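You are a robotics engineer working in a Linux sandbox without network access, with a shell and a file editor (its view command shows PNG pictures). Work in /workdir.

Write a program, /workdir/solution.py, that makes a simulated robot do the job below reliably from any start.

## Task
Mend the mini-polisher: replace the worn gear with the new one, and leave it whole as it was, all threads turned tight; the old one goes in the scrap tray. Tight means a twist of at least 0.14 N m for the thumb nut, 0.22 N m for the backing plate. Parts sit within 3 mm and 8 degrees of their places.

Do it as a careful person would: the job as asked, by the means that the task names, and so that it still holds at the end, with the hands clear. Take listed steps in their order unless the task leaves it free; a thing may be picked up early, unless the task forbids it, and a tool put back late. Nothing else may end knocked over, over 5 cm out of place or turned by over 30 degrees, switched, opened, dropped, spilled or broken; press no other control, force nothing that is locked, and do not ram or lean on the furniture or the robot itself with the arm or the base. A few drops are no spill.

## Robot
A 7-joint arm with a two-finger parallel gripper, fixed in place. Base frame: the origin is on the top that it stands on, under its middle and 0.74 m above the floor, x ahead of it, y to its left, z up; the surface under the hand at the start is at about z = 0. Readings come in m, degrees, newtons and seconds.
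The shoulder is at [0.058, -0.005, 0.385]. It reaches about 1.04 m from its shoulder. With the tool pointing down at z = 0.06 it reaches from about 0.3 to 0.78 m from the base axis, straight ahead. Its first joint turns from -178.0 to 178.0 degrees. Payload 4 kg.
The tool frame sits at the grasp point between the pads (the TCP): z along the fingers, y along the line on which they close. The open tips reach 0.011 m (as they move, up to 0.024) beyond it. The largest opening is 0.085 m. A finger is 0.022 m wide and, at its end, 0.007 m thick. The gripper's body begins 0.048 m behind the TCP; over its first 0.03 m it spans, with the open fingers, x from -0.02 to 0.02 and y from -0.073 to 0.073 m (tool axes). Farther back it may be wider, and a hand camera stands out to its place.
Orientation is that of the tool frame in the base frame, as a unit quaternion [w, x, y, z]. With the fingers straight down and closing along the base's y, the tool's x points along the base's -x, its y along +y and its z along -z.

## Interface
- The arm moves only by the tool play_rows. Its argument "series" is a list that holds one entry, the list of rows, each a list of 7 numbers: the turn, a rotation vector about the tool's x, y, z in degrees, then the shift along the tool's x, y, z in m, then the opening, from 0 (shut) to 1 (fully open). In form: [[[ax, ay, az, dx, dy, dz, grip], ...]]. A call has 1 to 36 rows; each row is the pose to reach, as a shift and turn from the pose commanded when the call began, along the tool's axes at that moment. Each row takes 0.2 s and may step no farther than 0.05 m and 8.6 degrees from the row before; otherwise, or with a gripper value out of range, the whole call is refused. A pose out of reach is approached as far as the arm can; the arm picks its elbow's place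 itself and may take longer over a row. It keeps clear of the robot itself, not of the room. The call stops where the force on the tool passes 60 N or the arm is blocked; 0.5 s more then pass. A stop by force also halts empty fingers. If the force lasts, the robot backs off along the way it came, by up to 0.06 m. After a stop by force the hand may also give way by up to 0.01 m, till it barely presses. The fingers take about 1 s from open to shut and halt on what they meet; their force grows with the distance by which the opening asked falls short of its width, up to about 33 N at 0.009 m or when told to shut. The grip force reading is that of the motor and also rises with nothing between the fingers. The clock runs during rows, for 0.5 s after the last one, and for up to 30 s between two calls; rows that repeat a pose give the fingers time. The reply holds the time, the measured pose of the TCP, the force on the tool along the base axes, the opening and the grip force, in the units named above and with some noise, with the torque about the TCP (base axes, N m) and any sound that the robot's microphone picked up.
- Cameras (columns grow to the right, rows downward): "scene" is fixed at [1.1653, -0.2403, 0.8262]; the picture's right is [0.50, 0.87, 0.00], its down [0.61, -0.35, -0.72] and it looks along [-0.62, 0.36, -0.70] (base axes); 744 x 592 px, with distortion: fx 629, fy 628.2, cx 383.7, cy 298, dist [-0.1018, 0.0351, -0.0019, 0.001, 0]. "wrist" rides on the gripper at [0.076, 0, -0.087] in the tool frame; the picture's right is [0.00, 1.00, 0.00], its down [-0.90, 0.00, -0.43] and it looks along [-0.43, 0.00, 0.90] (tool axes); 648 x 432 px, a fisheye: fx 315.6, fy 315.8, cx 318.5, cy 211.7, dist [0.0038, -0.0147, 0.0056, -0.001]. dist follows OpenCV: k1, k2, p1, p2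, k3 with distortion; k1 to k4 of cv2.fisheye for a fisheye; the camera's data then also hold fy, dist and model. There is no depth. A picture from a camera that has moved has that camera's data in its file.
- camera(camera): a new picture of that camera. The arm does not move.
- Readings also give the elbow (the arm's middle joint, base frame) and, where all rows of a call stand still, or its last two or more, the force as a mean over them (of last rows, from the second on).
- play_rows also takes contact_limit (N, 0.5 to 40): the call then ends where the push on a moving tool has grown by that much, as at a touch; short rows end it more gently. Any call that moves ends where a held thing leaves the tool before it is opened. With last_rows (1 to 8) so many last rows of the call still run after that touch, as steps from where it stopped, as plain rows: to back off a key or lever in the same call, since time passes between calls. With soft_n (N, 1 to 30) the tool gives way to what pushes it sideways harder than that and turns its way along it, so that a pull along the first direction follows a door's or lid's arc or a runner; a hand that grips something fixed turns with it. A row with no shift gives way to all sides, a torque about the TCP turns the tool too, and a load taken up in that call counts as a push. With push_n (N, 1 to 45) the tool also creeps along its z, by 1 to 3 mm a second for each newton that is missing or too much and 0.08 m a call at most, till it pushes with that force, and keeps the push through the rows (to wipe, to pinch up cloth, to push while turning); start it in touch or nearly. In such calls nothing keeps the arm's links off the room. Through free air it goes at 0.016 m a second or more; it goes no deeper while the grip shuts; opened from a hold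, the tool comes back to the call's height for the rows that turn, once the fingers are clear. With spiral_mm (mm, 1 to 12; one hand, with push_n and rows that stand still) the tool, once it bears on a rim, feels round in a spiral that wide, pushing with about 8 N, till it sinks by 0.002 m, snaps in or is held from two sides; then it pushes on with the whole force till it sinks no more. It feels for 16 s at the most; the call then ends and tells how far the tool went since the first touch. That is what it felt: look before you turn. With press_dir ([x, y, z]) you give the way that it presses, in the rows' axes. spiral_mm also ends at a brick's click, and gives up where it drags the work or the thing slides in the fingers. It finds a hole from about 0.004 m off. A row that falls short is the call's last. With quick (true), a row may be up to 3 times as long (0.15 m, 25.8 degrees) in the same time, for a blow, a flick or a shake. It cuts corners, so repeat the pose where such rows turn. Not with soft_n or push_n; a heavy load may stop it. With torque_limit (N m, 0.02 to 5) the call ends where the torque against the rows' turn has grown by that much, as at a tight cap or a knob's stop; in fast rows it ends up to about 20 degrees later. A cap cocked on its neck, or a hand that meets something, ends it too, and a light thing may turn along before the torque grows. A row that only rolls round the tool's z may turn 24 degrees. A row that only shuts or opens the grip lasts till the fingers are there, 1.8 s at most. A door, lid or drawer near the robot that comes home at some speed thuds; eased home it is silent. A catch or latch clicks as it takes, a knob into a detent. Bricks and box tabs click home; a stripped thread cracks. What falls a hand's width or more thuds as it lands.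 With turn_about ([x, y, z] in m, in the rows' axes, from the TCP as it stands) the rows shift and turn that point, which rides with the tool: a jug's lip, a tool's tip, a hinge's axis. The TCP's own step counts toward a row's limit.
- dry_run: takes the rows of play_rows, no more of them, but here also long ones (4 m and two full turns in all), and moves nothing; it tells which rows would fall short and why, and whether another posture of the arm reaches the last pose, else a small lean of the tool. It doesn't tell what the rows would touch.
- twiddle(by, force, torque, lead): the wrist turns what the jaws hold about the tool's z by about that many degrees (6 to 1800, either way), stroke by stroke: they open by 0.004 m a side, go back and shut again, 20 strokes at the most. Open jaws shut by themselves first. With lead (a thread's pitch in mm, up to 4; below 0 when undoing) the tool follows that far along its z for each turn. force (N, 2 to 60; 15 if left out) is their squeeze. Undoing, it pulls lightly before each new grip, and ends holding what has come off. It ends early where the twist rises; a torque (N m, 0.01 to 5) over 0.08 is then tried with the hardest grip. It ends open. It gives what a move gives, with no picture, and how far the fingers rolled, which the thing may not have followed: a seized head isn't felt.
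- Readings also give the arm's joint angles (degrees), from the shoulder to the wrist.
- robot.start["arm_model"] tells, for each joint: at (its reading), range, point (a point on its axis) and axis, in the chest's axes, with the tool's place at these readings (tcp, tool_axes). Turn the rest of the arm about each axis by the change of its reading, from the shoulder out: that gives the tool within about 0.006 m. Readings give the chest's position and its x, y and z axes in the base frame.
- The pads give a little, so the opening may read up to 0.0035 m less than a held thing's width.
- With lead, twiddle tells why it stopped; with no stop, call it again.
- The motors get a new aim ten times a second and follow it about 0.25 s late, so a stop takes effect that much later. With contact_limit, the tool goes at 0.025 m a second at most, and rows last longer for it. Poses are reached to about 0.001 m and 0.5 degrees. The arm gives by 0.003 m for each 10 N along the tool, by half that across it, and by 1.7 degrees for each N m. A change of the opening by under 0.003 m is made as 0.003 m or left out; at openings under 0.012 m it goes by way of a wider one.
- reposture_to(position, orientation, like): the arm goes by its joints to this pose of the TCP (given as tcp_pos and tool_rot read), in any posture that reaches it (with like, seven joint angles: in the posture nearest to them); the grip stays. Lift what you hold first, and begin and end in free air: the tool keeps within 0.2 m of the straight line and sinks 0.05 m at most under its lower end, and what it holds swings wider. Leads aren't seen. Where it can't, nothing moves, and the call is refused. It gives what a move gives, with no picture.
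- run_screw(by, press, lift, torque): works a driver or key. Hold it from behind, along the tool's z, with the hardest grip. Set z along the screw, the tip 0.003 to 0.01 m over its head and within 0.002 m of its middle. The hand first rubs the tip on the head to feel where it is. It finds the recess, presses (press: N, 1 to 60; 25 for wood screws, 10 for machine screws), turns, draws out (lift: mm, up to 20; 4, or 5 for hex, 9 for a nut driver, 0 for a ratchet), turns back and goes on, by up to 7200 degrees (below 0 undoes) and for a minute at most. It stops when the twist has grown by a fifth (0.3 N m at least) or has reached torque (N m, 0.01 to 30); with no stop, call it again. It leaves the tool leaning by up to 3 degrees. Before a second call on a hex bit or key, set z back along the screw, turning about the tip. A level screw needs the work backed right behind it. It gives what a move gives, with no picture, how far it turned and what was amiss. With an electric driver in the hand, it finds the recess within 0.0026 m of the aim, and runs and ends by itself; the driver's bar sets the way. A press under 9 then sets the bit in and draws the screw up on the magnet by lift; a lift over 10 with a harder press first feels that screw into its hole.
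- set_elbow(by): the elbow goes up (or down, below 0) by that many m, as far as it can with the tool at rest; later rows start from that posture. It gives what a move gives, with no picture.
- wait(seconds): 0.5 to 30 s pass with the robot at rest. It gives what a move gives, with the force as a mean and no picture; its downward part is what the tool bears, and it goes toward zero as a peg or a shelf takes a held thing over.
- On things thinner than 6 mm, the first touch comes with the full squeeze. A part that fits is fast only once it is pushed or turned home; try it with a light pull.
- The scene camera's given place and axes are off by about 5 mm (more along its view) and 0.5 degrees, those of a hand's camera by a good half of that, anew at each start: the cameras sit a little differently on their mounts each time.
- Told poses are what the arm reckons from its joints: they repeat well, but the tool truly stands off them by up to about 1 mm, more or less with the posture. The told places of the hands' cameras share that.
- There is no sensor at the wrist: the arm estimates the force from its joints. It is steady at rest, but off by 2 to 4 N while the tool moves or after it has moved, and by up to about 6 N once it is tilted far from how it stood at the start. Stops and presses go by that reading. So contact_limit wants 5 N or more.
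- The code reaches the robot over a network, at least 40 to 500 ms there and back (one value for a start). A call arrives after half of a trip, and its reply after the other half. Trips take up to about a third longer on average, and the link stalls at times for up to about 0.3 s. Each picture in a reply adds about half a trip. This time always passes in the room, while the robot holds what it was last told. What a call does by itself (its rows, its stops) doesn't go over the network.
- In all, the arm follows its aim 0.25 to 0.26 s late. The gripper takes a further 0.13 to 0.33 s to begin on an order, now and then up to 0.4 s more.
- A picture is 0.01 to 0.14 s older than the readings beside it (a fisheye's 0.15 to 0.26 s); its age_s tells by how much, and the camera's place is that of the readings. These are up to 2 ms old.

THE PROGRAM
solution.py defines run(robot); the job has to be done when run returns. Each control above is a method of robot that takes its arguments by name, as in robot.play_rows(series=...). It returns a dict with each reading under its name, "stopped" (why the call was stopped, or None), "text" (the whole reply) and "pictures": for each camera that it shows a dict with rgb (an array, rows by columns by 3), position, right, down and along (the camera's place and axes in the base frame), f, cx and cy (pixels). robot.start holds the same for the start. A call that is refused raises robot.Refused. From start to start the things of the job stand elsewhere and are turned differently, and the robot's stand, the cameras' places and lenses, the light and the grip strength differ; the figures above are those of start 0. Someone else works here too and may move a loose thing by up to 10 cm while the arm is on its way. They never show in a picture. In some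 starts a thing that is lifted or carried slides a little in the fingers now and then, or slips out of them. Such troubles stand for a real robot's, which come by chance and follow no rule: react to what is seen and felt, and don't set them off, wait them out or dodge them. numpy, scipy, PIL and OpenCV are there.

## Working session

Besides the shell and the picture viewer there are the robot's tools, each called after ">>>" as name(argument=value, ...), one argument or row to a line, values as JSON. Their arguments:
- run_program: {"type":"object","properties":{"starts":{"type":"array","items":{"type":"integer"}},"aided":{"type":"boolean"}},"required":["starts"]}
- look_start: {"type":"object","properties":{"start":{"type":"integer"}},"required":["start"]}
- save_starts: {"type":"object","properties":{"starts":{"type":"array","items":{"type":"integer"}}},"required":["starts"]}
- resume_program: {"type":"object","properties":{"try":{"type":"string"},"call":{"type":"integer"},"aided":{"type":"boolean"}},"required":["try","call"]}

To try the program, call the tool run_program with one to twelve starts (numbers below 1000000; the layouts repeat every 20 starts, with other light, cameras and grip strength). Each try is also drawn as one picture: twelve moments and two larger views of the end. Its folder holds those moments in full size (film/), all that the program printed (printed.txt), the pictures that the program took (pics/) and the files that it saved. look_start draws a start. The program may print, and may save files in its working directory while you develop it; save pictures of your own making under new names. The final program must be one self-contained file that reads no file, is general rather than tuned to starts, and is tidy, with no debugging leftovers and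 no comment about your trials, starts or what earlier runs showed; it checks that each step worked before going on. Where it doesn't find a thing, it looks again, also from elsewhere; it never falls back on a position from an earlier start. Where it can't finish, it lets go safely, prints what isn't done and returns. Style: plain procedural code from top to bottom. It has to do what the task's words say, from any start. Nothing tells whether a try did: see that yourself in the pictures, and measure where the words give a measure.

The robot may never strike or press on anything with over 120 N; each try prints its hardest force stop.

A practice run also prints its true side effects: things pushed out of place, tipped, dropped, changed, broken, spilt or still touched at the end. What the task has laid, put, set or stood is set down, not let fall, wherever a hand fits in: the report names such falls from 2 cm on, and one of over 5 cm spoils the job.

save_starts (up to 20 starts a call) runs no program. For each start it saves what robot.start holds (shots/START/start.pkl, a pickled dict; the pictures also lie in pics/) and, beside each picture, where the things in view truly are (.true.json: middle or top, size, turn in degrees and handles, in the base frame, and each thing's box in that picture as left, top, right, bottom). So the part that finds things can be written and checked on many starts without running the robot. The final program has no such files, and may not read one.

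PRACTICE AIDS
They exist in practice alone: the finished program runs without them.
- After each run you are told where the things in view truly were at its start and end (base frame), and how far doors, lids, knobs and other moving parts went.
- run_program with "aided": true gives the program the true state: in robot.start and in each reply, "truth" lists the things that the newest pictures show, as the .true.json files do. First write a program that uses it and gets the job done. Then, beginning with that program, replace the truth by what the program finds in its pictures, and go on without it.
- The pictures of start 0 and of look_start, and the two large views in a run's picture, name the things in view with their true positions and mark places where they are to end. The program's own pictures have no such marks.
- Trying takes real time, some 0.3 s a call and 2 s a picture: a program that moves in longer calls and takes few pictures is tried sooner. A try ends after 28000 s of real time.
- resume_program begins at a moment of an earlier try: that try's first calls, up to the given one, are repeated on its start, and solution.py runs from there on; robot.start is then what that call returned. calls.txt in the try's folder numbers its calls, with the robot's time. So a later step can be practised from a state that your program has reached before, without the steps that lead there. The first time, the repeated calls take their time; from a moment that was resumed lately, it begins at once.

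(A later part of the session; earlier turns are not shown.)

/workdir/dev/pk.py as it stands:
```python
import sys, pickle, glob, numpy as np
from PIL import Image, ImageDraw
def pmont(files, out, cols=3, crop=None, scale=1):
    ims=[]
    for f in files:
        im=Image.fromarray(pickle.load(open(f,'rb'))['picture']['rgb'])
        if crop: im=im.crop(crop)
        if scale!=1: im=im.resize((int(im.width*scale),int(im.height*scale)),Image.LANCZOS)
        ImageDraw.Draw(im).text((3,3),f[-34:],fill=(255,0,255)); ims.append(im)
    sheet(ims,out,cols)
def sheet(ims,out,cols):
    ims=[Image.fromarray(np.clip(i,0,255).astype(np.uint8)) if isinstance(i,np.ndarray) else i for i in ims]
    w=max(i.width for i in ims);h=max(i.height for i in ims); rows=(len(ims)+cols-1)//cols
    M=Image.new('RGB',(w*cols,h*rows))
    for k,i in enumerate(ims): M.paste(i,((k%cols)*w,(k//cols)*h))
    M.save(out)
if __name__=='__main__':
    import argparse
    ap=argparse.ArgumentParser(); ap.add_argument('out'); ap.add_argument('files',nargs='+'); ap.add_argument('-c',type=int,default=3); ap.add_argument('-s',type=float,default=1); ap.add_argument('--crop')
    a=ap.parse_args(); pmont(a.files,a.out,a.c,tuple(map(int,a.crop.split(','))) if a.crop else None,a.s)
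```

>>> run_program(
  starts=[200,201,203,205,208,210,214,217],
  aided=true,
)

```text
start 200: the program ran to its end; ended at 881 s after 674 calls; force stops 0; side effects: none; picture: runs/044_start200/film.png
truly, at the start (base frame, m): new gear middle [0.313, 0.261, 0.011], turned 82.0 degrees; gear cover middle [0.49, 0.14, 0.087], turned 0.0 degrees; grease seal middle [0.49, 0.14, 0.103], turned 0.0 degrees; dust collar middle [0.49, 0.14, 0.113], turned 0.0 degrees; foam pad middle [0.49, 0.14, 0.154], turned 0.0 degrees; thumb nut middle [0.49, 0.094, 0.096], turned 0.0 degrees; thumb nut middle [0.49, 0.186, 0.096], turned 0.0 degrees; backing plate middle [0.49, 0.14, 0.13], turned 0.0 degrees; scrap tray top [0.855, 0.21, 0.004], turned 0.0 degrees
truly, at the end (base frame, m): 
Stopped: the right thumb nut cannot be picked up. Not done: take off the right thumb nut; take off the left thumb nut; take off the gear cover; take off the ball bearing; take off the worn gear; fit the new gear; fit the ball bearing; fit the gear cover; fit the left thumb nut; fit the right thumb nut; fit the grease seal; fit the dust collar; fit the backing plate; fit the foam pad

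start 201: the program ran to its end; ended at 1391 s after 3836 calls; force stops 0; side effects: none; picture: runs/044_start201/film.png
truly, at the start (base frame, m): new gear middle [0.584, 0.441, 0.011], turned -116.0 degrees; gear cover middle [0.39, 0.24, 0.087], turned 0.0 degrees; grease seal middle [0.39, 0.24, 0.103], turned 0.0 degrees; dust collar middle [0.39, 0.24, 0.113], turned 0.0 degrees; foam pad middle [0.39, 0.24, 0.154], turned 0.0 degrees; thumb nut middle [0.39, 0.194, 0.096], turned 0.0 degrees; thumb nut middle [0.39, 0.286, 0.096], turned 0.0 degrees; backing plate middle [0.39, 0.24, 0.13], turned 0.0 degrees; scrap tray top [0.755, 0.31, 0.004], turned 0.0 degrees
truly, at the end (base frame, m): 
Stopped: the dust collar cannot be picked up. Not done: take off the dust collar; take off the grease seal; take off the right thumb nut; take off the left thumb nut; take off the gear cover; take off the ball bearing; take off the worn gear; fit the new gear; fit the ball bearing; fit the gear cover; fit the left thumb nut; fit the right thumb nut; fit the grease seal; fit the dust collar; fit the backing plate; fit the foam pad

start 203: the program ran to its end; ended at 1956 s after 1440 calls; force stops 5, the hardest at 97 N; side effects: mini seal on the floor; picture: runs/044_start203/film.png
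truly, at the start (base frame, m): new gear middle [0.309, -0.028, 0.011], turned -80.0 degrees; gear cover middle [0.49, 0.19, 0.087], turned 0.0 degrees; grease seal middle [0.49, 0.19, 0.103], turned 0.0 degrees; dust collar middle [0.49, 0.19, 0.113], turned 0.0 degrees; foam pad middle [0.49, 0.19, 0.154], turned 0.0 degrees; thumb nut middle [0.49, 0.144, 0.096], turned 0.0 degrees; thumb nut middle [0.49, 0.236, 0.096], turned 0.0 degrees; backing plate middle [0.49, 0.19, 0.13], turned 0.0 degrees; scrap tray top [0.855, 0.26, 0.004], turned 0.0 degrees; leaflet middle [0.487, 0.485, 0.133], turned 3.0 degrees
truly, at the end (base frame, m): new gear middle [0.309, -0.028, 0.011], turned -80.0 degrees; gear cover middle [0.49, 0.19, 0.087], turned 0.0 degrees; dust collar middle [0.406, 0.022, 0.006], turned 50.0 degrees; foam pad middle [0.49, 0.01, 0.011], turned 0.0 degrees; thumb nut middle [0.49, 0.144, 0.096], turned 0.0 degrees; thumb nut middle [0.49, 0.236, 0.096], turned 0.0 degrees; backing plate middle [0.576, 0.013, 0.012], turned -13.0 degrees; scrap tray top [0.855, 0.26, 0.004], turned 0.0 degrees; scrap tray middle [0.855, 0.26, 0.015], turned 0.0 degrees
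Stopped: the grease seal is nowhere to be seen. Not done: take off the grease seal; take off the right thumb nut; take off the left thumb nut; take off the gear cover; take off the ball bearing; take off the worn gear; fit the new gear; fit the ball bearing; fit the gear cover; fit the left thumb nut; fit the right thumb nut; fit the grease seal; fit the dust collar; fit the backing plate; fit the foam pad

start 205: the program ran to its end; ended at 223 s after 121 calls; force stops 0; side effects: mini plate on the floor; picture: runs/044_start205/film.png
truly, at the start (base frame, m): new gear middle [0.076, -0.263, 0.011], turned -5.0 degrees; gear cover middle [0.19, -0.49, 0.087], turned -90.0 degrees; grease seal middle [0.19, -0.49, 0.103], turned -90.0 degrees; dust collar middle [0.19, -0.49, 0.113], turned -90.0 degrees; foam pad middle [0.19, -0.49, 0.154], turned -90.0 degrees; thumb nut middle [0.144, -0.49, 0.096], turned -90.0 degrees; thumb nut middle [0.236, -0.49, 0.096], turned -90.0 degrees; backing plate middle [0.19, -0.49, 0.13], turned -90.0 degrees; scrap tray top [0.26, -0.855, 0.004], turned -90.0 degrees
truly, at the end (base frame, m): new gear middle [0.076, -0.263, 0.011], turned -5.0 degrees; gear cover middle [0.19, -0.49, 0.087], turned -90.0 degrees; grease seal middle [0.19, -0.49, 0.103], turned -90.0 degrees; dust collar middle [0.191, -0.49, 0.113], turned -92.0 degrees; foam pad middle [0.009, -0.49, 0.011], turned -90.0 degrees; thumb nut middle [0.144, -0.49, 0.096], turned -90.0 degrees; thumb nut middle [0.236, -0.49, 0.096], turned -90.0 degrees; scrap tray top [0.26, -0.855, 0.004], turned -90.0 degrees; scrap tray middle [0.26, -0.855, 0.015], turned -90.0 degrees
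Stopped: the backing plate is nowhere to be seen. Not done: take off the backing plate; take off the dust collar; take off the grease seal; take off the right thumb nut; take off the left thumb nut; take off the gear cover; take off the ball bearing; take off the worn gear; fit the new gear; fit the ball bearing; fit the gear cover; fit the left thumb nut; fit the right thumb nut; fit the grease seal; fit the dust collar; fit the backing plate; fit the foam pad

start 208: the program ran to its end; ended at 971 s after 599 calls; force stops 0; side effects: none; picture: runs/044_start208/film.png
truly, at the start (base frame, m): new gear middle [0.314, 0.447, 0.011], turned 143.0 degrees; gear cover middle [0.34, 0.29, 0.087], turned 0.0 degrees; grease seal middle [0.34, 0.29, 0.103], turned 0.0 degrees; dust collar middle [0.34, 0.29, 0.113], turned 0.0 degrees; foam pad middle [0.34, 0.29, 0.154], turned 0.0 degrees; thumb nut middle [0.34, 0.244, 0.096], turned 0.0 degrees; thumb nut middle [0.34, 0.336, 0.096], turned 0.0 degrees; backing plate middle [0.34, 0.29, 0.13], turned 0.0 degrees; scrap tray top [0.705, 0.36, 0.004], turned 0.0 degrees
truly, at the end (base frame, m): new gear middle [0.314, 0.447, 0.011], turned 143.0 degrees; gear cover middle [0.34, 0.29, 0.087], turned 0.0 degrees; grease seal middle [0.404, 0.047, 0.004], turned 0.0 degrees; dust collar middle [0.531, 0.123, 0.006], turned -17.0 degrees; foam pad middle [0.381, 0.196, 0.011], turned -92.0 degrees; thumb nut middle [0.431, 0.1, 0.011], turned -150.0 degrees; thumb nut middle [0.34, 0.336, 0.096], turned 0.0 degrees; backing plate middle [0.478, 0.104, 0.012], turned 97.0 degrees; scrap tray top [0.705, 0.36, 0.004], turned 0.0 degrees; leaflet middle [0.353, 0.615, 0.133], turned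 1.0 degrees
Stopped: the right thumb nut cannot be picked up. Not done: take off the right thumb nut; take off the left thumb nut; take off the gear cover; take off the ball bearing; take off the worn gear; fit the new gear; fit the ball bearing; fit the gear cover; fit the left thumb nut; fit the right thumb nut; fit the grease seal; fit the dust collar; fit the backing plate; fit the foam pad

start 210: the program ran to its end; ended at 468 s after 285 calls; force stops 0; side effects: mini collar on the floor; picture: runs/044_start210/film.png
truly, at the start (base frame, m): new gear middle [0.222, 0.203, 0.011], turned -88.0 degrees; gear cover middle [0.44, 0.19, 0.087], turned 0.0 degrees; grease seal middle [0.44, 0.19, 0.103], turned 0.0 degrees; dust collar middle [0.44, 0.19, 0.113], turned 0.0 degrees; foam pad middle [0.44, 0.19, 0.154], turned 0.0 degrees; thumb nut middle [0.44, 0.144, 0.096], turned 0.0 degrees; thumb nut middle [0.44, 0.236, 0.096], turned 0.0 degrees; backing plate middle [0.44, 0.19, 0.13], turned 0.0 degrees; scrap tray top [0.805, 0.26, 0.004], turned 0.0 degrees; leaflet middle [0.371, 0.473, 0.133], turned 17.0 degrees
truly, at the end (base frame, m): new gear middle [0.222, 0.203, 0.011], turned -88.0 degrees; gear cover middle [0.44, 0.19, 0.087], turned 0.0 degrees; foam pad middle [0.44, 0.008, 0.011], turned 0.0 degrees; thumb nut middle [0.44, 0.236, 0.096], turned 0.0 degrees; backing plate middle [0.527, 0.013, 0.012], turned 92.0 degrees; scrap tray top [0.805, 0.26, 0.004], turned 0.0 degrees; scrap tray middle [0.805, 0.26, 0.015], turned 0.0 degrees
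Stopped: the dust collar is nowhere to be seen. Not done: take off the dust collar; take off the grease seal; take off the right thumb nut; take off the left thumb nut; take off the gear cover; take off the ball bearing; take off the worn gear; fit the new gear; fit the ball bearing; fit the gear cover; fit the left thumb nut; fit the right thumb nut; fit the grease seal; fit the dust collar; fit the backing plate; fit the foam pad

start 214: the program ran to its end; ended at 393 s after 201 calls; force stops 0; side effects: none; picture: runs/044_start214/film.png
truly, at the start (base frame, m): new gear middle [0.309, 0.097, 0.011], turned -69.0 degrees; gear cover middle [0.445, -0.035, 0.087], turned -45.0 degrees; grease seal middle [0.445, -0.035, 0.103], turned -45.0 degrees; dust collar middle [0.445, -0.035, 0.113], turned -45.0 degrees; foam pad middle [0.445, -0.035, 0.154], turned -45.0 degrees; thumb nut middle [0.413, -0.068, 0.096], turned -45.0 degrees; thumb nut middle [0.478, -0.003, 0.096], turned -45.0 degrees; backing plate middle [0.445, -0.035, 0.13], turned -45.0 degrees; scrap tray top [0.753, -0.244, 0.004], turned -45.0 degrees
truly, at the end (base frame, m): foam pad middle [0.335, -0.185, 0.011], turned -45.0 degrees; scrap tray top [0.753, -0.244, 0.004], turned -45.0 degrees; scrap tray middle [0.753, -0.244, 0.015], turned -45.0 degrees
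Stopped: the backing plate is nowhere to be seen. Not done: take off the backing plate; take off the dust collar; take off the grease seal; take off the right thumb nut; take off the left thumb nut; take off the gear cover; take off the ball bearing; take off the worn gear; fit the new gear; fit the ball bearing; fit the gear cover; fit the left thumb nut; fit the right thumb nut; fit the grease seal; fit the dust collar; fit the backing plate; fit the foam pad

start 217: the program ran to its end; ended at 1211 s after 685 calls; force stops 0; side effects: none; picture: runs/044_start217/film.png
truly, at the start (base frame, m): new gear middle [0.267, -0.28, 0.011], turned -60.0 degrees; gear cover middle [0.41, -0.212, 0.087], turned -45.0 degrees; grease seal middle [0.41, -0.212, 0.103], turned -45.0 degrees; dust collar middle [0.41, -0.212, 0.113], turned -45.0 degrees; foam pad middle [0.41, -0.212, 0.154], turned -45.0 degrees; thumb nut middle [0.378, -0.245, 0.096], turned -45.0 degrees; thumb nut middle [0.443, -0.18, 0.096], turned -45.0 degrees; backing plate middle [0.41, -0.212, 0.13], turned -45.0 degrees; scrap tray top [0.718, -0.421, 0.004], turned -45.0 degrees; leaflet middle [0.636, 0.023, 0.133], turned -47.0 degrees
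truly, at the end (base frame, m): new gear middle [0.267, -0.28, 0.011], turned -60.0 degrees; ball bearing middle [0.363, -0.497, 0.005], turned 10.0 degrees; gear cover middle [0.133, -0.324, 0.012], turned -45.0 degrees; grease seal middle [0.429, -0.469, 0.004], turned 45.0 degrees; dust collar middle [0.217, -0.343, 0.006], turned -45.0 degrees; foam pad middle [0.303, -0.363, 0.011], turned -45.0 degrees; thumb nut middle [0.289, -0.438, 0.013], turned -174.0 degrees; thumb nut middle [0.231, -0.403, 0.013], turned 111.0 degrees; backing plate middle [0.367, -0.425, 0.012], turned 161.0 degrees; worn gear middle [0.367, -0.593, 0.025], turned -165.0 degrees; scrap tray top [0.718, -0.421, 0.004], turned -45.0 degrees; leaflet middle [0.636, 0.023, 0.133], turned -47.0 degrees
Stopped: the worn gear is nowhere to be seen. Not done: take off the worn gear; fit the new gear; fit the ball bearing; fit the gear cover; fit the left thumb nut; fit the right thumb nut; fit the grease seal; fit the dust collar; fit the backing plate; fit the foam pad
```

```bash
cd /workdir; for s in 200 201 203 205 208 210 214 217; do echo "== $s"; grep -E "^(DROP|PLUCK|feel|POSE|RIGHT rel|SLIPPED w)|force passed|passed 60" runs/044_start$s/log.txt | cut -c1-150 | uniq | awk '{print} NR>34{exit}'; done
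```

```text
== 200
DROP off foam pad off 3 -> [([-3, 2, 153], 0)]
feel foam pad -0.5597
DROP off backing plate off 3 -> [([0, 0, 135], 0)]
feel backing plate 4.4403
DROP off dust collar off 18 -> [([40, -193, 6], 180)]
feel dust collar -4.7597
POSE dust collar [0.5145 0.1968 0.0242] tilt 87 dir -87 lift 0.008 score 0.1499
POSE dust collar [0.3635 0.3046 0.0178] tilt 94 dir -68 lift 0.0015 score 0.2064
POSE dust collar [0.5998 0.2956 0.0231] tilt 110 dir -2 lift 0.006 score 0.1902
DROP off grease seal off 0 -> []
feel grease seal 27.8403
DROP off right thumb nut off 5 -> []
feel right thumb nut -5.0597
POSE right thumb nut [0.4898 0.1846 0.0284] tilt 24 dir 170 lift 0.0135 score 0.0974
POSE right thumb nut [0.4855 0.1819 0.0167] tilt 123 dir -160 lift 0.0005 score 0.0812
POSE right thumb nut [0.4841 0.1848 0.028 ] tilt 26 dir -90 lift 0.013 score 0.098
POSE right thumb nut [0.4885 0.1834 0.0269] tilt 25 dir -161 lift 0.012 score 0.0938
POSE right thumb nut [0.4883 0.1839 0.0245] tilt 28 dir 179 lift 0.0095 score 0.0919
POSE right thumb nut [0.485  0.1847 0.0269] tilt 24 dir -90 lift 0.012 score 0.0936
POSE right thumb nut [0.4883 0.1836 0.026 ] tilt 28 dir 179 lift 0.011 score 0.0902
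POSE right thumb nut [0.4843 0.1846 0.026 ] tilt 26 dir -90 lift 0.011 score 0.097
POSE right thumb nut [0.4849 0.1849 0.028 ] tilt 28 dir -86 lift 0.013 score 0.0949
POSE right thumb nut [0.489  0.1807 0.0239] tilt 25 dir -161 lift 0.009 score 0.0915
POSE right thumb nut [0.489  0.1838 0.0269] tilt 24 dir 170 lift 0.012 score 0.0951
== 201
DROP off foam pad off 6 -> [([0, 5, 153], 0)]
feel foam pad -1.0597
DROP off dust collar off 28 -> []
feel dust collar -5.4597
POSE dust collar [0.0897 0.2109 0.0061] tilt 0 dir 0 lift 0.0 score 0.8782
POSE dust collar [0.0894 0.2102 0.0061] tilt 0 dir 0 lift 0.0 score 0.8708
POSE dust collar [0.0895 0.2111 0.0071] tilt 4 dir 0 lift 0.0 score 0.8694
POSE dust collar [0.0903 0.2108 0.0061] tilt 0 dir 0 lift 0.0 score 0.874
POSE dust collar [0.0895 0.2101 0.0061] tilt 0 dir 0 lift 0.0 score 0.8653
POSE dust collar [0.0896 0.2108 0.0061] tilt 0 dir 0 lift 0.0 score 0.87
POSE dust collar [0.0901 0.2108 0.0071] tilt 0 dir 0 lift 0.001 score 0.8764
POSE dust collar [0.0897 0.2107 0.0061] tilt 0 dir 0 lift 0.0 score 0.8791
POSE dust collar [0.0895 0.2108 0.0061] tilt 0 dir 0 lift 0.0 score 0.8768
POSE dust collar [0.09   0.211  0.0061] tilt 0 dir 0 lift 0.0 score 0.8762
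POSE dust collar [0.0902 0.211  0.0061] tilt 0 dir 0 lift 0.0 score 0.8671
== 203
DROP off backing plate off 10 -> [([-51, -67, 18], 163)]
feel backing plate -5.3597
POSE backing plate [0.4393 0.1233 0.0179] tilt 165 dir 74 lift 0.001 score 0.8079
RIGHT released at tilt 92.5113 [ 0.6103 -0.0279]
DROP off dust collar off 4 -> [([-63, -84, 6], 0)]
feel dust collar -5.5597
DROP off grease seal off 3 -> [([-2676, -282, -736], 179)]
feel grease seal -4.9597
POSE grease seal [0.6331 0.2315 0.0136] tilt 92 dir -80 lift 0.0 score 0.211
POSE grease seal [0.4419 0.3915 0.0186] tilt 86 dir 94 lift 0.005 score 0.218
POSE grease seal [0.5682 0.4592 0.014 ] tilt 78 dir -160 lift 0.0 score 0.2376
POSE grease seal [0.5194 0.4056 0.0259] tilt 99 dir 9 lift 0.012 score 0.226
POSE grease seal [0.4568 0.2242 0.0184] tilt 98 dir -132 lift 0.0045 score 0.1732
POSE grease seal [0.1472 0.2138 0.0216] tilt 86 dir -87 lift 0.008 score 0.245
POSE grease seal [0.591  0.0564 0.0134] tilt 90 dir 158 lift 0.0 score 0.1641
POSE grease seal [0.531  0.0076 0.0134] tilt 90 dir -88 lift 0.0 score 0.2143
POSE grease seal [0.4074 0.4694 0.0221] tilt 74 dir 180 lift 0.008 score 0.1723
POSE grease seal [0.3338 0.4382 0.014 ] tilt 78 dir 100 lift 0.0 score 0.2482
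POSE grease seal [0.6959 0.4127 0.0135] tilt 90 dir 0 lift 0.0 score 0.436
POSE grease seal [0.5751 0.4911 0.017 ] tilt 102 dir 12 lift 0.003 score 0.2849
POSE grease seal [0.6263 0.5431 0.0242] tilt 86 dir -172 lift 0.0105 score 0.2322
POSE grease seal [0.7303 0.2327 0.0139] tilt 82 dir 90 lift 0.0 score 0.2967
POSE grease seal [0.8295 0.4031 0.0218] tilt 84 dir -16 lift 0.008 score 0.2005
POSE grease seal [0.601  0.5088 0.0275] tilt 90 dir 10 lift 0.014 score 0.2546
POSE grease seal [0.505  0.44   0.0141] tilt 72 dir -152 lift 0.0 score 0.2281
POSE grease seal [0.8505 0.0552 0.0161] tilt 75 dir 1 lift 0.002 score 0.2682
POSE grease seal [0.7305 0.1456 0.0136] tilt 88 dir -92 lift 0.0 score 0.2584
POSE grease seal [0.2794 0.4054 0.0137] tilt 86 dir -160 lift 0.0 score 0.3422
POSE grease seal [0.4642 0.4974 0.0165] tilt 90 dir -80 lift 0.003 score 0.1989
POSE grease seal [0.2706 0.4486 0.0135] tilt 91 dir 6 lift 0.0 score 0.2557
POSE grease seal [0.3986 0.5342 0.0215] tilt 90 dir 96 lift 0.008 score 0.1887
POSE grease seal [0.4058 0.4142 0.0219] tilt 114 dir 0 lift 0.008 score 0.2066
POSE grease seal [0.5738 0.5184 0.0234] tilt 90 dir 0 lift 0.01 score 0.2399
POSE grease seal [0.5082 0.5176 0.015 ] tilt 80 dir -160 lift 0.001 score 0.203
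POSE grease seal [0.4648 0.2274 0.0265] tilt 90 dir -140 lift 0.013 score 0.1614
== 205
DROP off backing plate off 32 -> [([-170, -893, -724], 49)]
feel backing plate -5.5597
== 208
PLUCK foam pad 0.1425
DROP off dust collar off 4 -> [([73, -203, 6], 0)]
feel dust collar -4.7597
POSE dust collar [0.3534 0.3461 0.027 ] tilt 90 dir -86 lift 0.011 score 0.1815
POSE dust collar [0.2975 0.317  0.022 ] tilt 90 dir 60 lift 0.006 score 0.1391
DROP off right thumb nut off 23 -> [([91, -190, 11], 90), ([0, 46, 96], 0)]
feel right thumb nut -5.5597
POSE right thumb nut [0.3377 0.3352 0.0196] tilt 59 dir 80 lift 0.0065 score 0.0857
POSE right thumb nut [0.333  0.3332 0.014 ] tilt 63 dir 13 lift 0.0015 score 0.0877
POSE right thumb nut [0.3356 0.329  0.0256] tilt 127 dir 160 lift 0.009 score 0.084
POSE right thumb nut [0.3098 0.3264 0.0124] tilt 76 dir 51 lift 0.002 score 0.0846
POSE right thumb nut [0.3405 0.3403 0.0109] tilt 87 dir -113 lift 0.0 score 0.0173
POSE right thumb nut [0.3246 0.3231 0.0221] tilt 81 dir 132 lift 0.0115 score 0.0264
POSE right thumb nut [0.3402 0.3401 0.0169] tilt 85 dir -112 lift 0.006 score 0.017
POSE right thumb nut [0.3343 0.336  0.027 ] tilt 28 dir -94 lift 0.012 score 0.0893
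POSE right thumb nut [0.3331 0.3342 0.028 ] tilt 26 dir -90 lift 0.013 score 0.0832
POSE right thumb nut [0.3347 0.3352 0.0275] tilt 25 dir -109 lift 0.0125 score 0.0859
POSE right thumb nut [0.3334 0.3347 0.027 ] tilt 29 dir -77 lift 0.012 score 0.0892
== 210
DROP off foam pad off 5 -> [([-1, -5, 153], 0)]
feel foam pad -0.7597
DROP off dust collar off 3 -> [([-582, -1168, -724], 90)]
feel dust collar -5.0597
POSE dust collar [0.4648 0.2462 0.0307] tilt 92 dir 92 lift 0.0145 score 0.1753
POSE dust collar [0.5568 0.3817 0.0175] tilt 74 dir 180 lift 0.0005 score 0.2192
POSE dust collar [0.3664 0.3522 0.017 ] tilt 106 dir 19 lift 0.0 score 0.1816
POSE dust collar [0.0664 0.3826 0.0179] tilt 118 dir 0 lift 0.001 score 0.3097
POSE dust collar [0.5365 0.2574 0.0168] tilt 78 dir 180 lift 0.0 score 0.1837
POSE dust collar [0.8245 0.3702 0.0167] tilt 98 dir 168 lift 0.0 score 0.1391
POSE dust collar [0.8437 0.0874 0.0169] tilt 78 dir -2 lift 0.0 score 0.2711
== 214
DROP off foam pad off 2 -> [([-1, -1, 153], 0)]
feel foam pad -0.7597
DROP off backing plate off 11 -> [([4, -23, 124], 48)]
feel backing plate -3.6597
POSE backing plate [0.4929 0.1258 0.0209] tilt 40 dir -160 lift 0.005 score 0.1689
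POSE backing plate [0.6107 0.042  0.0207] tilt 49 dir 57 lift 0.003 score 0.2181
POSE backing plate [ 0.0495 -0.1085  0.0358] tilt 64 dir -60 lift 0.014 score 0.11
== 217
DROP off backing plate off 3 -> [([160, 124, 15], 48)]
feel backing plate -5.6597
POSE backing plate [ 0.6112 -0.2373  0.0186] tilt 52 dir 36 lift 0.0 score 0.8005
RIGHT released at tilt 0.3102 [ 0.3649 -0.4789]
DROP off dust collar off 1 -> [([0, 0, 113], 0)]
feel dust collar -0.4597
DROP off grease seal off 0 -> [([1, -1, 132], 2)]
feel grease seal 26.8403
DROP off right thumb nut off 25 -> [([-10, -69, 13], 0), ([1, 46, 96], 0)]
feel right thumb nut -4.9597
DROP off left thumb nut off 4 -> [([-62, 16, 10], 77)]
feel left thumb nut -5.5597
POSE left thumb nut [ 0.3775 -0.1563  0.0108] tilt 83 dir -152 lift 0.0 score 0.3969
SLIPPED while righting left thumb nut
POSE left thumb nut [ 0.3258 -0.091   0.0107] tilt 82 dir -148 lift 0.0 score 0.5288
RIGHT released at tilt 0.8203 [ 0.1109 -0.3269]
DROP off ball bearing off 7 -> [([-202, -65, 5], 0)]
feel ball bearing -5.4597
DROP off worn gear off 35 -> [([-166, -75, 15], 141)]
SLIPPED worn gear
feel worn gear -5.8597
POSE worn gear [ 0.2413 -0.1468  0.0147] tilt 150 dir 144 lift 0.0 score 0.4103
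RIGHT released at tilt 149.2299 [ 0.3669 -0.5949]
```

```bash
cd /workdir && grep -E "^dry" runs/044_start201/log.txt | sed 's/^dry \[[^]]*\] //' | sed -E 's/[0-9.]+/N/g' | sort | uniq -c | sort -rn | head -8; grep -E "^dry" runs/044_start201/log.txt | sed -n '4,12p' | cut -c1-220; grep -E "^(plan|RIGHT)" runs/044_start201/log.txt | head; echo; grep -n -B6 -A1 -E "passed|force on the tool (pass|rose)|blocked" runs/044_start203/log.txt | grep -E "POSE|RIGHT|stopped" | cut -c1-260 | head -30; echo; grep -A400 "DROP off worn" runs/044_start217/log.txt | grep -E "^(POSE|RIGHT|fallen|spot|   T|rivals)|jaws" | cut -c1-170 | head -40
```

```text
   1464 would fall short: row N, N, N, N, N (row N: the arm would meet the robot's body; short by N m and N degrees; no clear 
    284 would fall short: row N, N, N, N, N, N, N, N, N, N, N, N, N (row N: the arm would meet the robot's body; short by N
    264 would fall short: row N, N, N (row N: the arm would meet the robot's body; short by N m and N degrees; no clear posture reac
    236 would fall short: row N, N, N, N, N, N, N, N, N, N, N, N, N, N (row N: joint N at its end (N is at the shoulder); s
    229 would fall short: row N, N, N, N, N, N (row N: joint N at its end (N is at the shoulder); short by N m and N degree
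    197 would fall short: row N, N, N, N, N (row N: the arm would meet the robot's body; short by N m and N degrees; no clear p
    177 would fall short: row N, N, N, N, N (row N: the arm would meet the robot's body; short by N m and N degrees; another p
     63 would fall short: row N, N, N, N, N, N, N, N, N, N, N, N, N (row N: joint N, N at its end (N is at the shoulder); sh
dry [ 9.46000e-02  2.16000e-01  2.71000e-02  4.50188e+01 -1.60000e+01] would fall short: row 6, 7, 8 (row 6: the arm would meet the robot's body; short by 0.027 m and 0.0 degrees; no clear posture reac
dry [ 9.09000e-02  2.14600e-01  2.63000e-02  7.50188e+01 -8.00000e+00] would fall short: row 6, 7, 8 (row 6: the arm would meet the robot's body; short by 0.026 m and 0.0 degrees; no clear posture reac
dry [ 9.00000e-02  2.14700e-01  2.63000e-02  9.00188e+01 -8.00000e+00] would fall short: row 6, 7, 8 (row 6: the arm would meet the robot's body; short by 0.025 m and 0.0 degrees; no clear posture reac
dry [ 9.33000e-02  2.17000e-01  2.71000e-02  6.00188e+01 -1.60000e+01] would fall short: row 6, 7, 8 (row 6: the arm would meet the robot's body; short by 0.026 m and 0.0 degrees; no clear posture reac
dry [ 8.920000e-02  2.146000e-01  2.630000e-02  1.050188e+02 -8.000000e+00] would fall short: row 6, 7, 8 (row 6: the arm would meet the robot's body; short by 0.026 m and 0.0 degrees; no clear posture reac
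dry [ 8.92000e-02  2.14600e-01  2.63000e-02 -7.49812e+01  8.00000e+00] would fall short: row 6, 7, 8 (row 6: the arm would meet the robot's body; short by 0.026 m and 0.0 degrees; no clear posture reac
dry [9.560000e-02 2.147000e-01 2.710000e-02 2.100188e+02 1.600000e+01] would fall short: row 6, 7, 8 (row 6: the arm would meet the robot's body; short by 0.027 m and 0.0 degrees; no clear posture reac
dry [9.170000e-02 2.142000e-01 2.630000e-02 2.400188e+02 8.000000e+00] would fall short: row 3, 4, 5, 6, 7, 8 (row 3: the arm would meet the robot's body; short by 0.009 m and 61.0 degrees; no clear po
dry [9.630000e-02 2.131000e-01 2.710000e-02 1.950188e+02 1.600000e+01] would fall short: row 6, 7, 8 (row 6: the arm would meet the robot's body; short by 0.027 m and 0.0 degrees; no clear posture reac

1232:#1074 move<grip_upright<pick_up t 1492.5 p [0.5709, 0.5447, 0.1818] a 0.4 F [1.7, -2.1, 4.0] Tz 0.04 w 0.0413 gf 0.1 J [44, -18, -56] stopped in row 3: the force on the tool passed its limit at 91 N (the readings are from after the stop); the c
1277:#1104 move<travel<grip_upright t 1528.3 p [0.4194, 0.6308, 0.2069] a -0.1 F [1.6, -1.1, 5.7] Tz 0.21 w 0.0404 gf 0.6 J [60, -14, -70] stopped in row 6: the arm was blocked; the commanded pose is now the measured one
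1288:#1109 move<grip_upright<pick_up t 1541.1 p [0.4007, 0.6324, 0.2007] a 0.5 F [-1.9, 0.5, 1.5] Tz -0.02 w 0.0436 gf 0.0 J [68, 13, -61] stopped in row 2: the force on the tool passed its limit at 85 N (the readings are from after the stop); the c
1335:#1137 move<travel<look_at t 1576.6 p [0.2903, 0.4633, 0.2465] a 0.1 F [-1.5, 1.2, 4.2] Tz 0.08 w 0.0408 gf 0.0 J [54, -17, -74] stopped in row 5: the force on the tool passed its limit at 73 N (the readings are from after the stop); the c
1344:#1141 move<travel<look_at t 1586.7 p [0.2732, 0.4383, 0.2776] a 9.2 F [0.1, -0.5, 5.8] Tz 0.18 w 0.0436 gf 1.2 J [67, 5, -52] stopped in row 9: the force on the tool passed its limit at 82 N (the readings are from after the stop); the c
1349:#1144 move<travel<look_at t 1590.3 p [0.287, 0.3991, 0.2546] a 5.5 F [-1.1, -1.9, 7.7] Tz 0.09 w 0.0444 gf 0.3 J [65, 6, -51] stopped in row 3: the force on the tool passed its limit at 97 N (the readings are from after the stop); the c

#584 jaws<remove t 1055.1 p [0.3749, -0.2108, 0.1817] a -44.9 F [0.1, -3.02, -0.48] Tz 0.04 w 0.0319 gf 0.1 J [-66, -47, -51] 
   T worn gear [0.24, -0.148, 0.015] yaw -94.0 tilt 141 [-0.015, 0.045]
spot worn gear []
   T worn gear [0.24, -0.148, 0.015] yaw -94.0 tilt 141 [-0.015, 0.045]
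spot worn gear [([0.2454, -0.1508], 0.49, 0.41)]
rivals [0.7169 0.7241]
fallen? worn gear [ 0.2397 -0.1484  0.0156] 136 0.4289
   T worn gear [0.24, -0.148, 0.015] yaw -94.0 tilt 141 [-0.015, 0.045]
spot worn gear [([0.2451, -0.1499], 0.47, 0.3)]
rivals [0.6822]
   T worn gear [0.24, -0.148, 0.015] yaw -94.0 tilt 141 [-0.015, 0.045]
POSE worn gear [ 0.2413 -0.1468  0.0147] tilt 150 dir 144 lift 0.0 score 0.4103
#621 jaws<stand_up<search t 1108.8 p [0.3049, -0.4455, 0.2789] a -134.8 F [-1.69, -0.24, 0.15] Tz 0.13 w 0.0655 gf 0.1 J [-68, -10, -79] 
RIGHT pose [0.247, -0.148, 0.033, -170.633, 15.0] cost [np.float64(43.7)]
#629 jaws<grip<stand_up t 1123.2 p [0.2499, -0.1509, 0.0405] a -170.4 F [-1.82, -3.59, 1.03] Tz 0.02 w 0.0273 gf 42.9 J [-19, 11, -154] stopped in row 1: the held thing l
RIGHT pose [0.375, -0.593, 0.04, -167.71, 14.947] cost [np.float64(49.8)]
RIGHT released at tilt 149.2299 [ 0.3669 -0.5949]
#639 jaws<stand_up<search t 1142.5 p [0.3736, -0.5928, 0.047] a -167.5 F [-1.68, -2.54, -0.7] Tz -0.07 w 0.0664 gf 0.0 J [-52, 14, -112] 
   T worn gear [0.367, -0.593, 0.025] yaw -165.0 tilt 92 [-0.011, 0.061]
spot worn gear []
   T worn gear [0.367, -0.593, 0.025] yaw -165.0 tilt 92 [-0.011, 0.061]
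spot worn gear []
   T worn gear [0.367, -0.593, 0.025] yaw -165.0 tilt 92 [-0.011, 0.061]
spot worn gear []
   T worn gear [0.367, -0.593, 0.025] yaw -165.0 tilt 92 [-0.011, 0.061]
spot worn gear []
   T worn gear [0.367, -0.593, 0.025] yaw -165.0 tilt 92 [-0.011, 0.061]
spot worn gear []
   T worn gear [0.367, -0.593, 0.025] yaw -165.0 tilt 92 [-0.011, 0.061]
spot worn gear []
   T worn gear [0.367, -0.593, 0.025] yaw -165.0 tilt 92 [-0.011, 0.061]
spot worn gear []
   T worn gear [0.367, -0.593, 0.025] yaw -165.0 tilt 92 [-0.011, 0.061]
spot worn gear []
   T worn gear [0.367, -0.593, 0.025] yaw -165.0 tilt 92 [-0.011, 0.061]
spot worn gear []
spot worn gear []
   T new gear [0.267, -0.28, 0.011] yaw -60.0 tilt 0 [0.0, 0.022]
   T ball bearing [0.363, -0.497, 0.005] yaw 10.0 tilt 0 [0.0, 0.009]
   T gear cover [0.133, -0.324, 0.012] yaw -45.0 tilt 0 [0.0, 0.024]
```

```bash
cd /workdir && sed -n '1205,1234p' runs/044_start203/log.txt | cut -c1-170; grep -n "PIC" runs/044_start203/log.txt | awk -F: '$1>1195 && $1<1280{print $2}' | cut -d' ' -f3 | tr '\n' ' '; grep -A400 "DROP off worn" runs/044_start217/log.txt | grep PIC | cut -d' ' -f3 | tr '\n' ' ';  grep -A60 "DROP off backing" runs/044_start214/log.txt | grep PIC | cut -d' ' -f3 | tr '\n' ' '; grep -B3 "DROP off backing" runs/044_start214/log.txt | grep PIC;  grep -A60 "DROP off right" runs/044_start200/log.txt | grep -E "PIC|^spot|T thumb" | cut -c1-120 | head -12
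```

```text
fallen? grease seal [0.4942 0.0798 0.0135] 90 0.2786
fallen? grease seal [0.811  0.0598 0.0135] 90 0.2637
#1050 move<travel<look_at t 1463.2 p [0.7028, 0.151, 0.2006] a 0.2 F [1.2, 0.1, 2.2] Tz 0.05 w 0.04 gf 0.0 J [6, -22, -22] 
#1052 PIC 1052_look_at wrist
   T grease seal [-2.186, -0.095, -0.736] yaw -168.0 tilt 180 [-0.74, -0.732]
spot grease seal []
#1053 move<travel<look_at t 1467.1 p [0.7188, 0.0433, 0.1897] a 0.2 F [-0.4, -0.6, 1.8] Tz 0.11 w 0.04 gf 0.1 J [-4, -21, -13] 
#1055 PIC 1055_look_at wrist
#1056 move<travel<look_at t 1470.1 p [0.7055, 0.1362, 0.1893] a 0.0 F [0.6, 0.6, 3.3] Tz 0.13 w 0.04 gf 0.1 J [4, -22, -21] 
#1058 PIC 1058_look_at wrist
#1059 move<travel<look_at t 1473.9 p [0.6793, 0.2283, 0.1901] a 0.1 F [-0.4, 0.7, 1.4] Tz 0.16 w 0.04 gf 0.2 J [13, -21, -29] 
#1061 PIC 1061_look_at wrist
#1062 move<travel<look_at t 1476.8 p [0.6669, 0.1529, 0.1901] a 0.1 F [0.0, 0.3, 1.0] Tz 0.24 w 0.04 gf 0.0 J [5, -21, -25] 
#1064 PIC 1064_look_at wrist
   T grease seal [-2.186, -0.095, -0.736] yaw -168.0 tilt 180 [-0.74, -0.732]
POSE grease seal [0.7398 0.1542 0.0135] tilt 90 dir 0 lift 0.0 score 0.2489
#1065 move<travel<look_at t 1481.8 p [0.6675, 0.1533, 0.3002] a 0.1 F [-0.1, 0.2, 1.1] Tz 0.31 w 0.04 gf 0.0 J [5, -23, -23] 
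#1066 move<travel<look_at t 1482.7 p [0.6803, 0.1543, 0.3007] a 0.1 F [-1.0, 1.2, 0.5] Tz 0.28 w 0.04 gf 0.1 J [6, -23, -22] 
#1068 PIC 1068_look_at wrist
#1069 move<travel<look_at t 1486.8 p [0.4601, 0.3402, 0.3002] a -0.0 F [1.0, 0.8, 3.6] Tz 0.08 w 0.04 gf 0.1 J [26, -25, -53] 
#1071 PIC 1071_look_at wrist
   T grease seal [-2.186, -0.095, -0.736] yaw -168.0 tilt 180 [-0.74, -0.732]
spot grease seal [([0.5625, 0.5379], 0.46, 0.48), ([0.5133, 0.5381], 0.35, 0.39)]
rivals [0.6747]
dry [0.5591 0.5379 0.0263 0.0587 8.    ] every row is in reach
plan grease seal 0.0587 8 9.2231
#1073 move<travel<grip_upright t 1491.2 p [0.5639, 0.5382, 0.1871] a -0.1 F [-3.7, -9.9, 20.9] Tz 0.34 w 0.0404 gf 0.1 J [46, -16, -55] 
#1074 move<grip_upright<pick_up t 1492.5 p [0.5709, 0.5447, 0.1818] a 0.4 F [1.7, -2.1, 4.0] Tz 0.04 w 0.0413 gf 0.1 J [44, -18, -56] stopped in row 3: the force on the t
    | stops so far: 1, the hardest at 91 N
#1076 PIC 1076_grip_upright wrist
1046_look_at 1049_look_at 1052_look_at 1055_look_at 1058_look_at 1061_look_at 1064_look_at 1068_look_at 1071_look_at 1076_grip_upright 1080_look_at 1083_look_at 1086_look_at 1089_look_at 1093_look_at 1096_look_at 1101_look_at 0591_look_at 0596_look_at 0600_look_at 0603_look_at 0606_look_at 0609_look_at 0612_look_at 0616_look_at 0620_look_at 0645_look_at 0650_look_at 0654_look_at 0657_look_at 0660_look_at 0663_look_at 0666_look_at 0669_look_at 0672_look_at 0675_look_at 0678_run 0105_look_at 0110_look_at 0114_look_at 0117_look_at 0120_look_at 0123_look_at 0126_look_at 0129_look_at 0133_look_at 0136_look_at 0139_look_at #93 PIC 0093_drop wrist
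#323 PIC 0323_look_at wrist
spot right thumb nut [([0.4745, 0.2143], 0.32, 0.41)]
#328 PIC 0328_look_at wrist
spot right thumb nut [([0.4918, 0.2275], 0.73, 0.44)]
#335 PIC 0335_grip_upright wrist
spot right thumb nut []
#339 PIC 0339_look_at wrist
spot right thumb nut [([0.4685, 0.1684], 0.43, 0.23)]
#344 PIC 0344_look_at wrist
spot right thumb nut [([0.3177, 0.2595], 0.82, 0.5), ([0.4906, 0.1878], 0.68, 0.38)]
#349 PIC 0349_grip_upright wrist
spot right thumb nut [([0.4895, 0.1886], 0.35, 0.11)]
```

```bash
cd /workdir && python3 dev/pk.py /tmp/a.png runs/044_start203/1071_look_at.pkl runs/044_start203/1076_grip_upright.pkl runs/044_start214/0093_drop.pkl runs/044_start214/0105_look_at.pkl runs/044_start217/0645_look_at.pkl runs/044_start200/0344_look_at.pkl -c 2 -s 1.1; python3 dev/pk.py /tmp/b.png $(ls runs/044_start201/*.pkl | sed -n '24p;26p') -c 2
```

```text
(no output)
```

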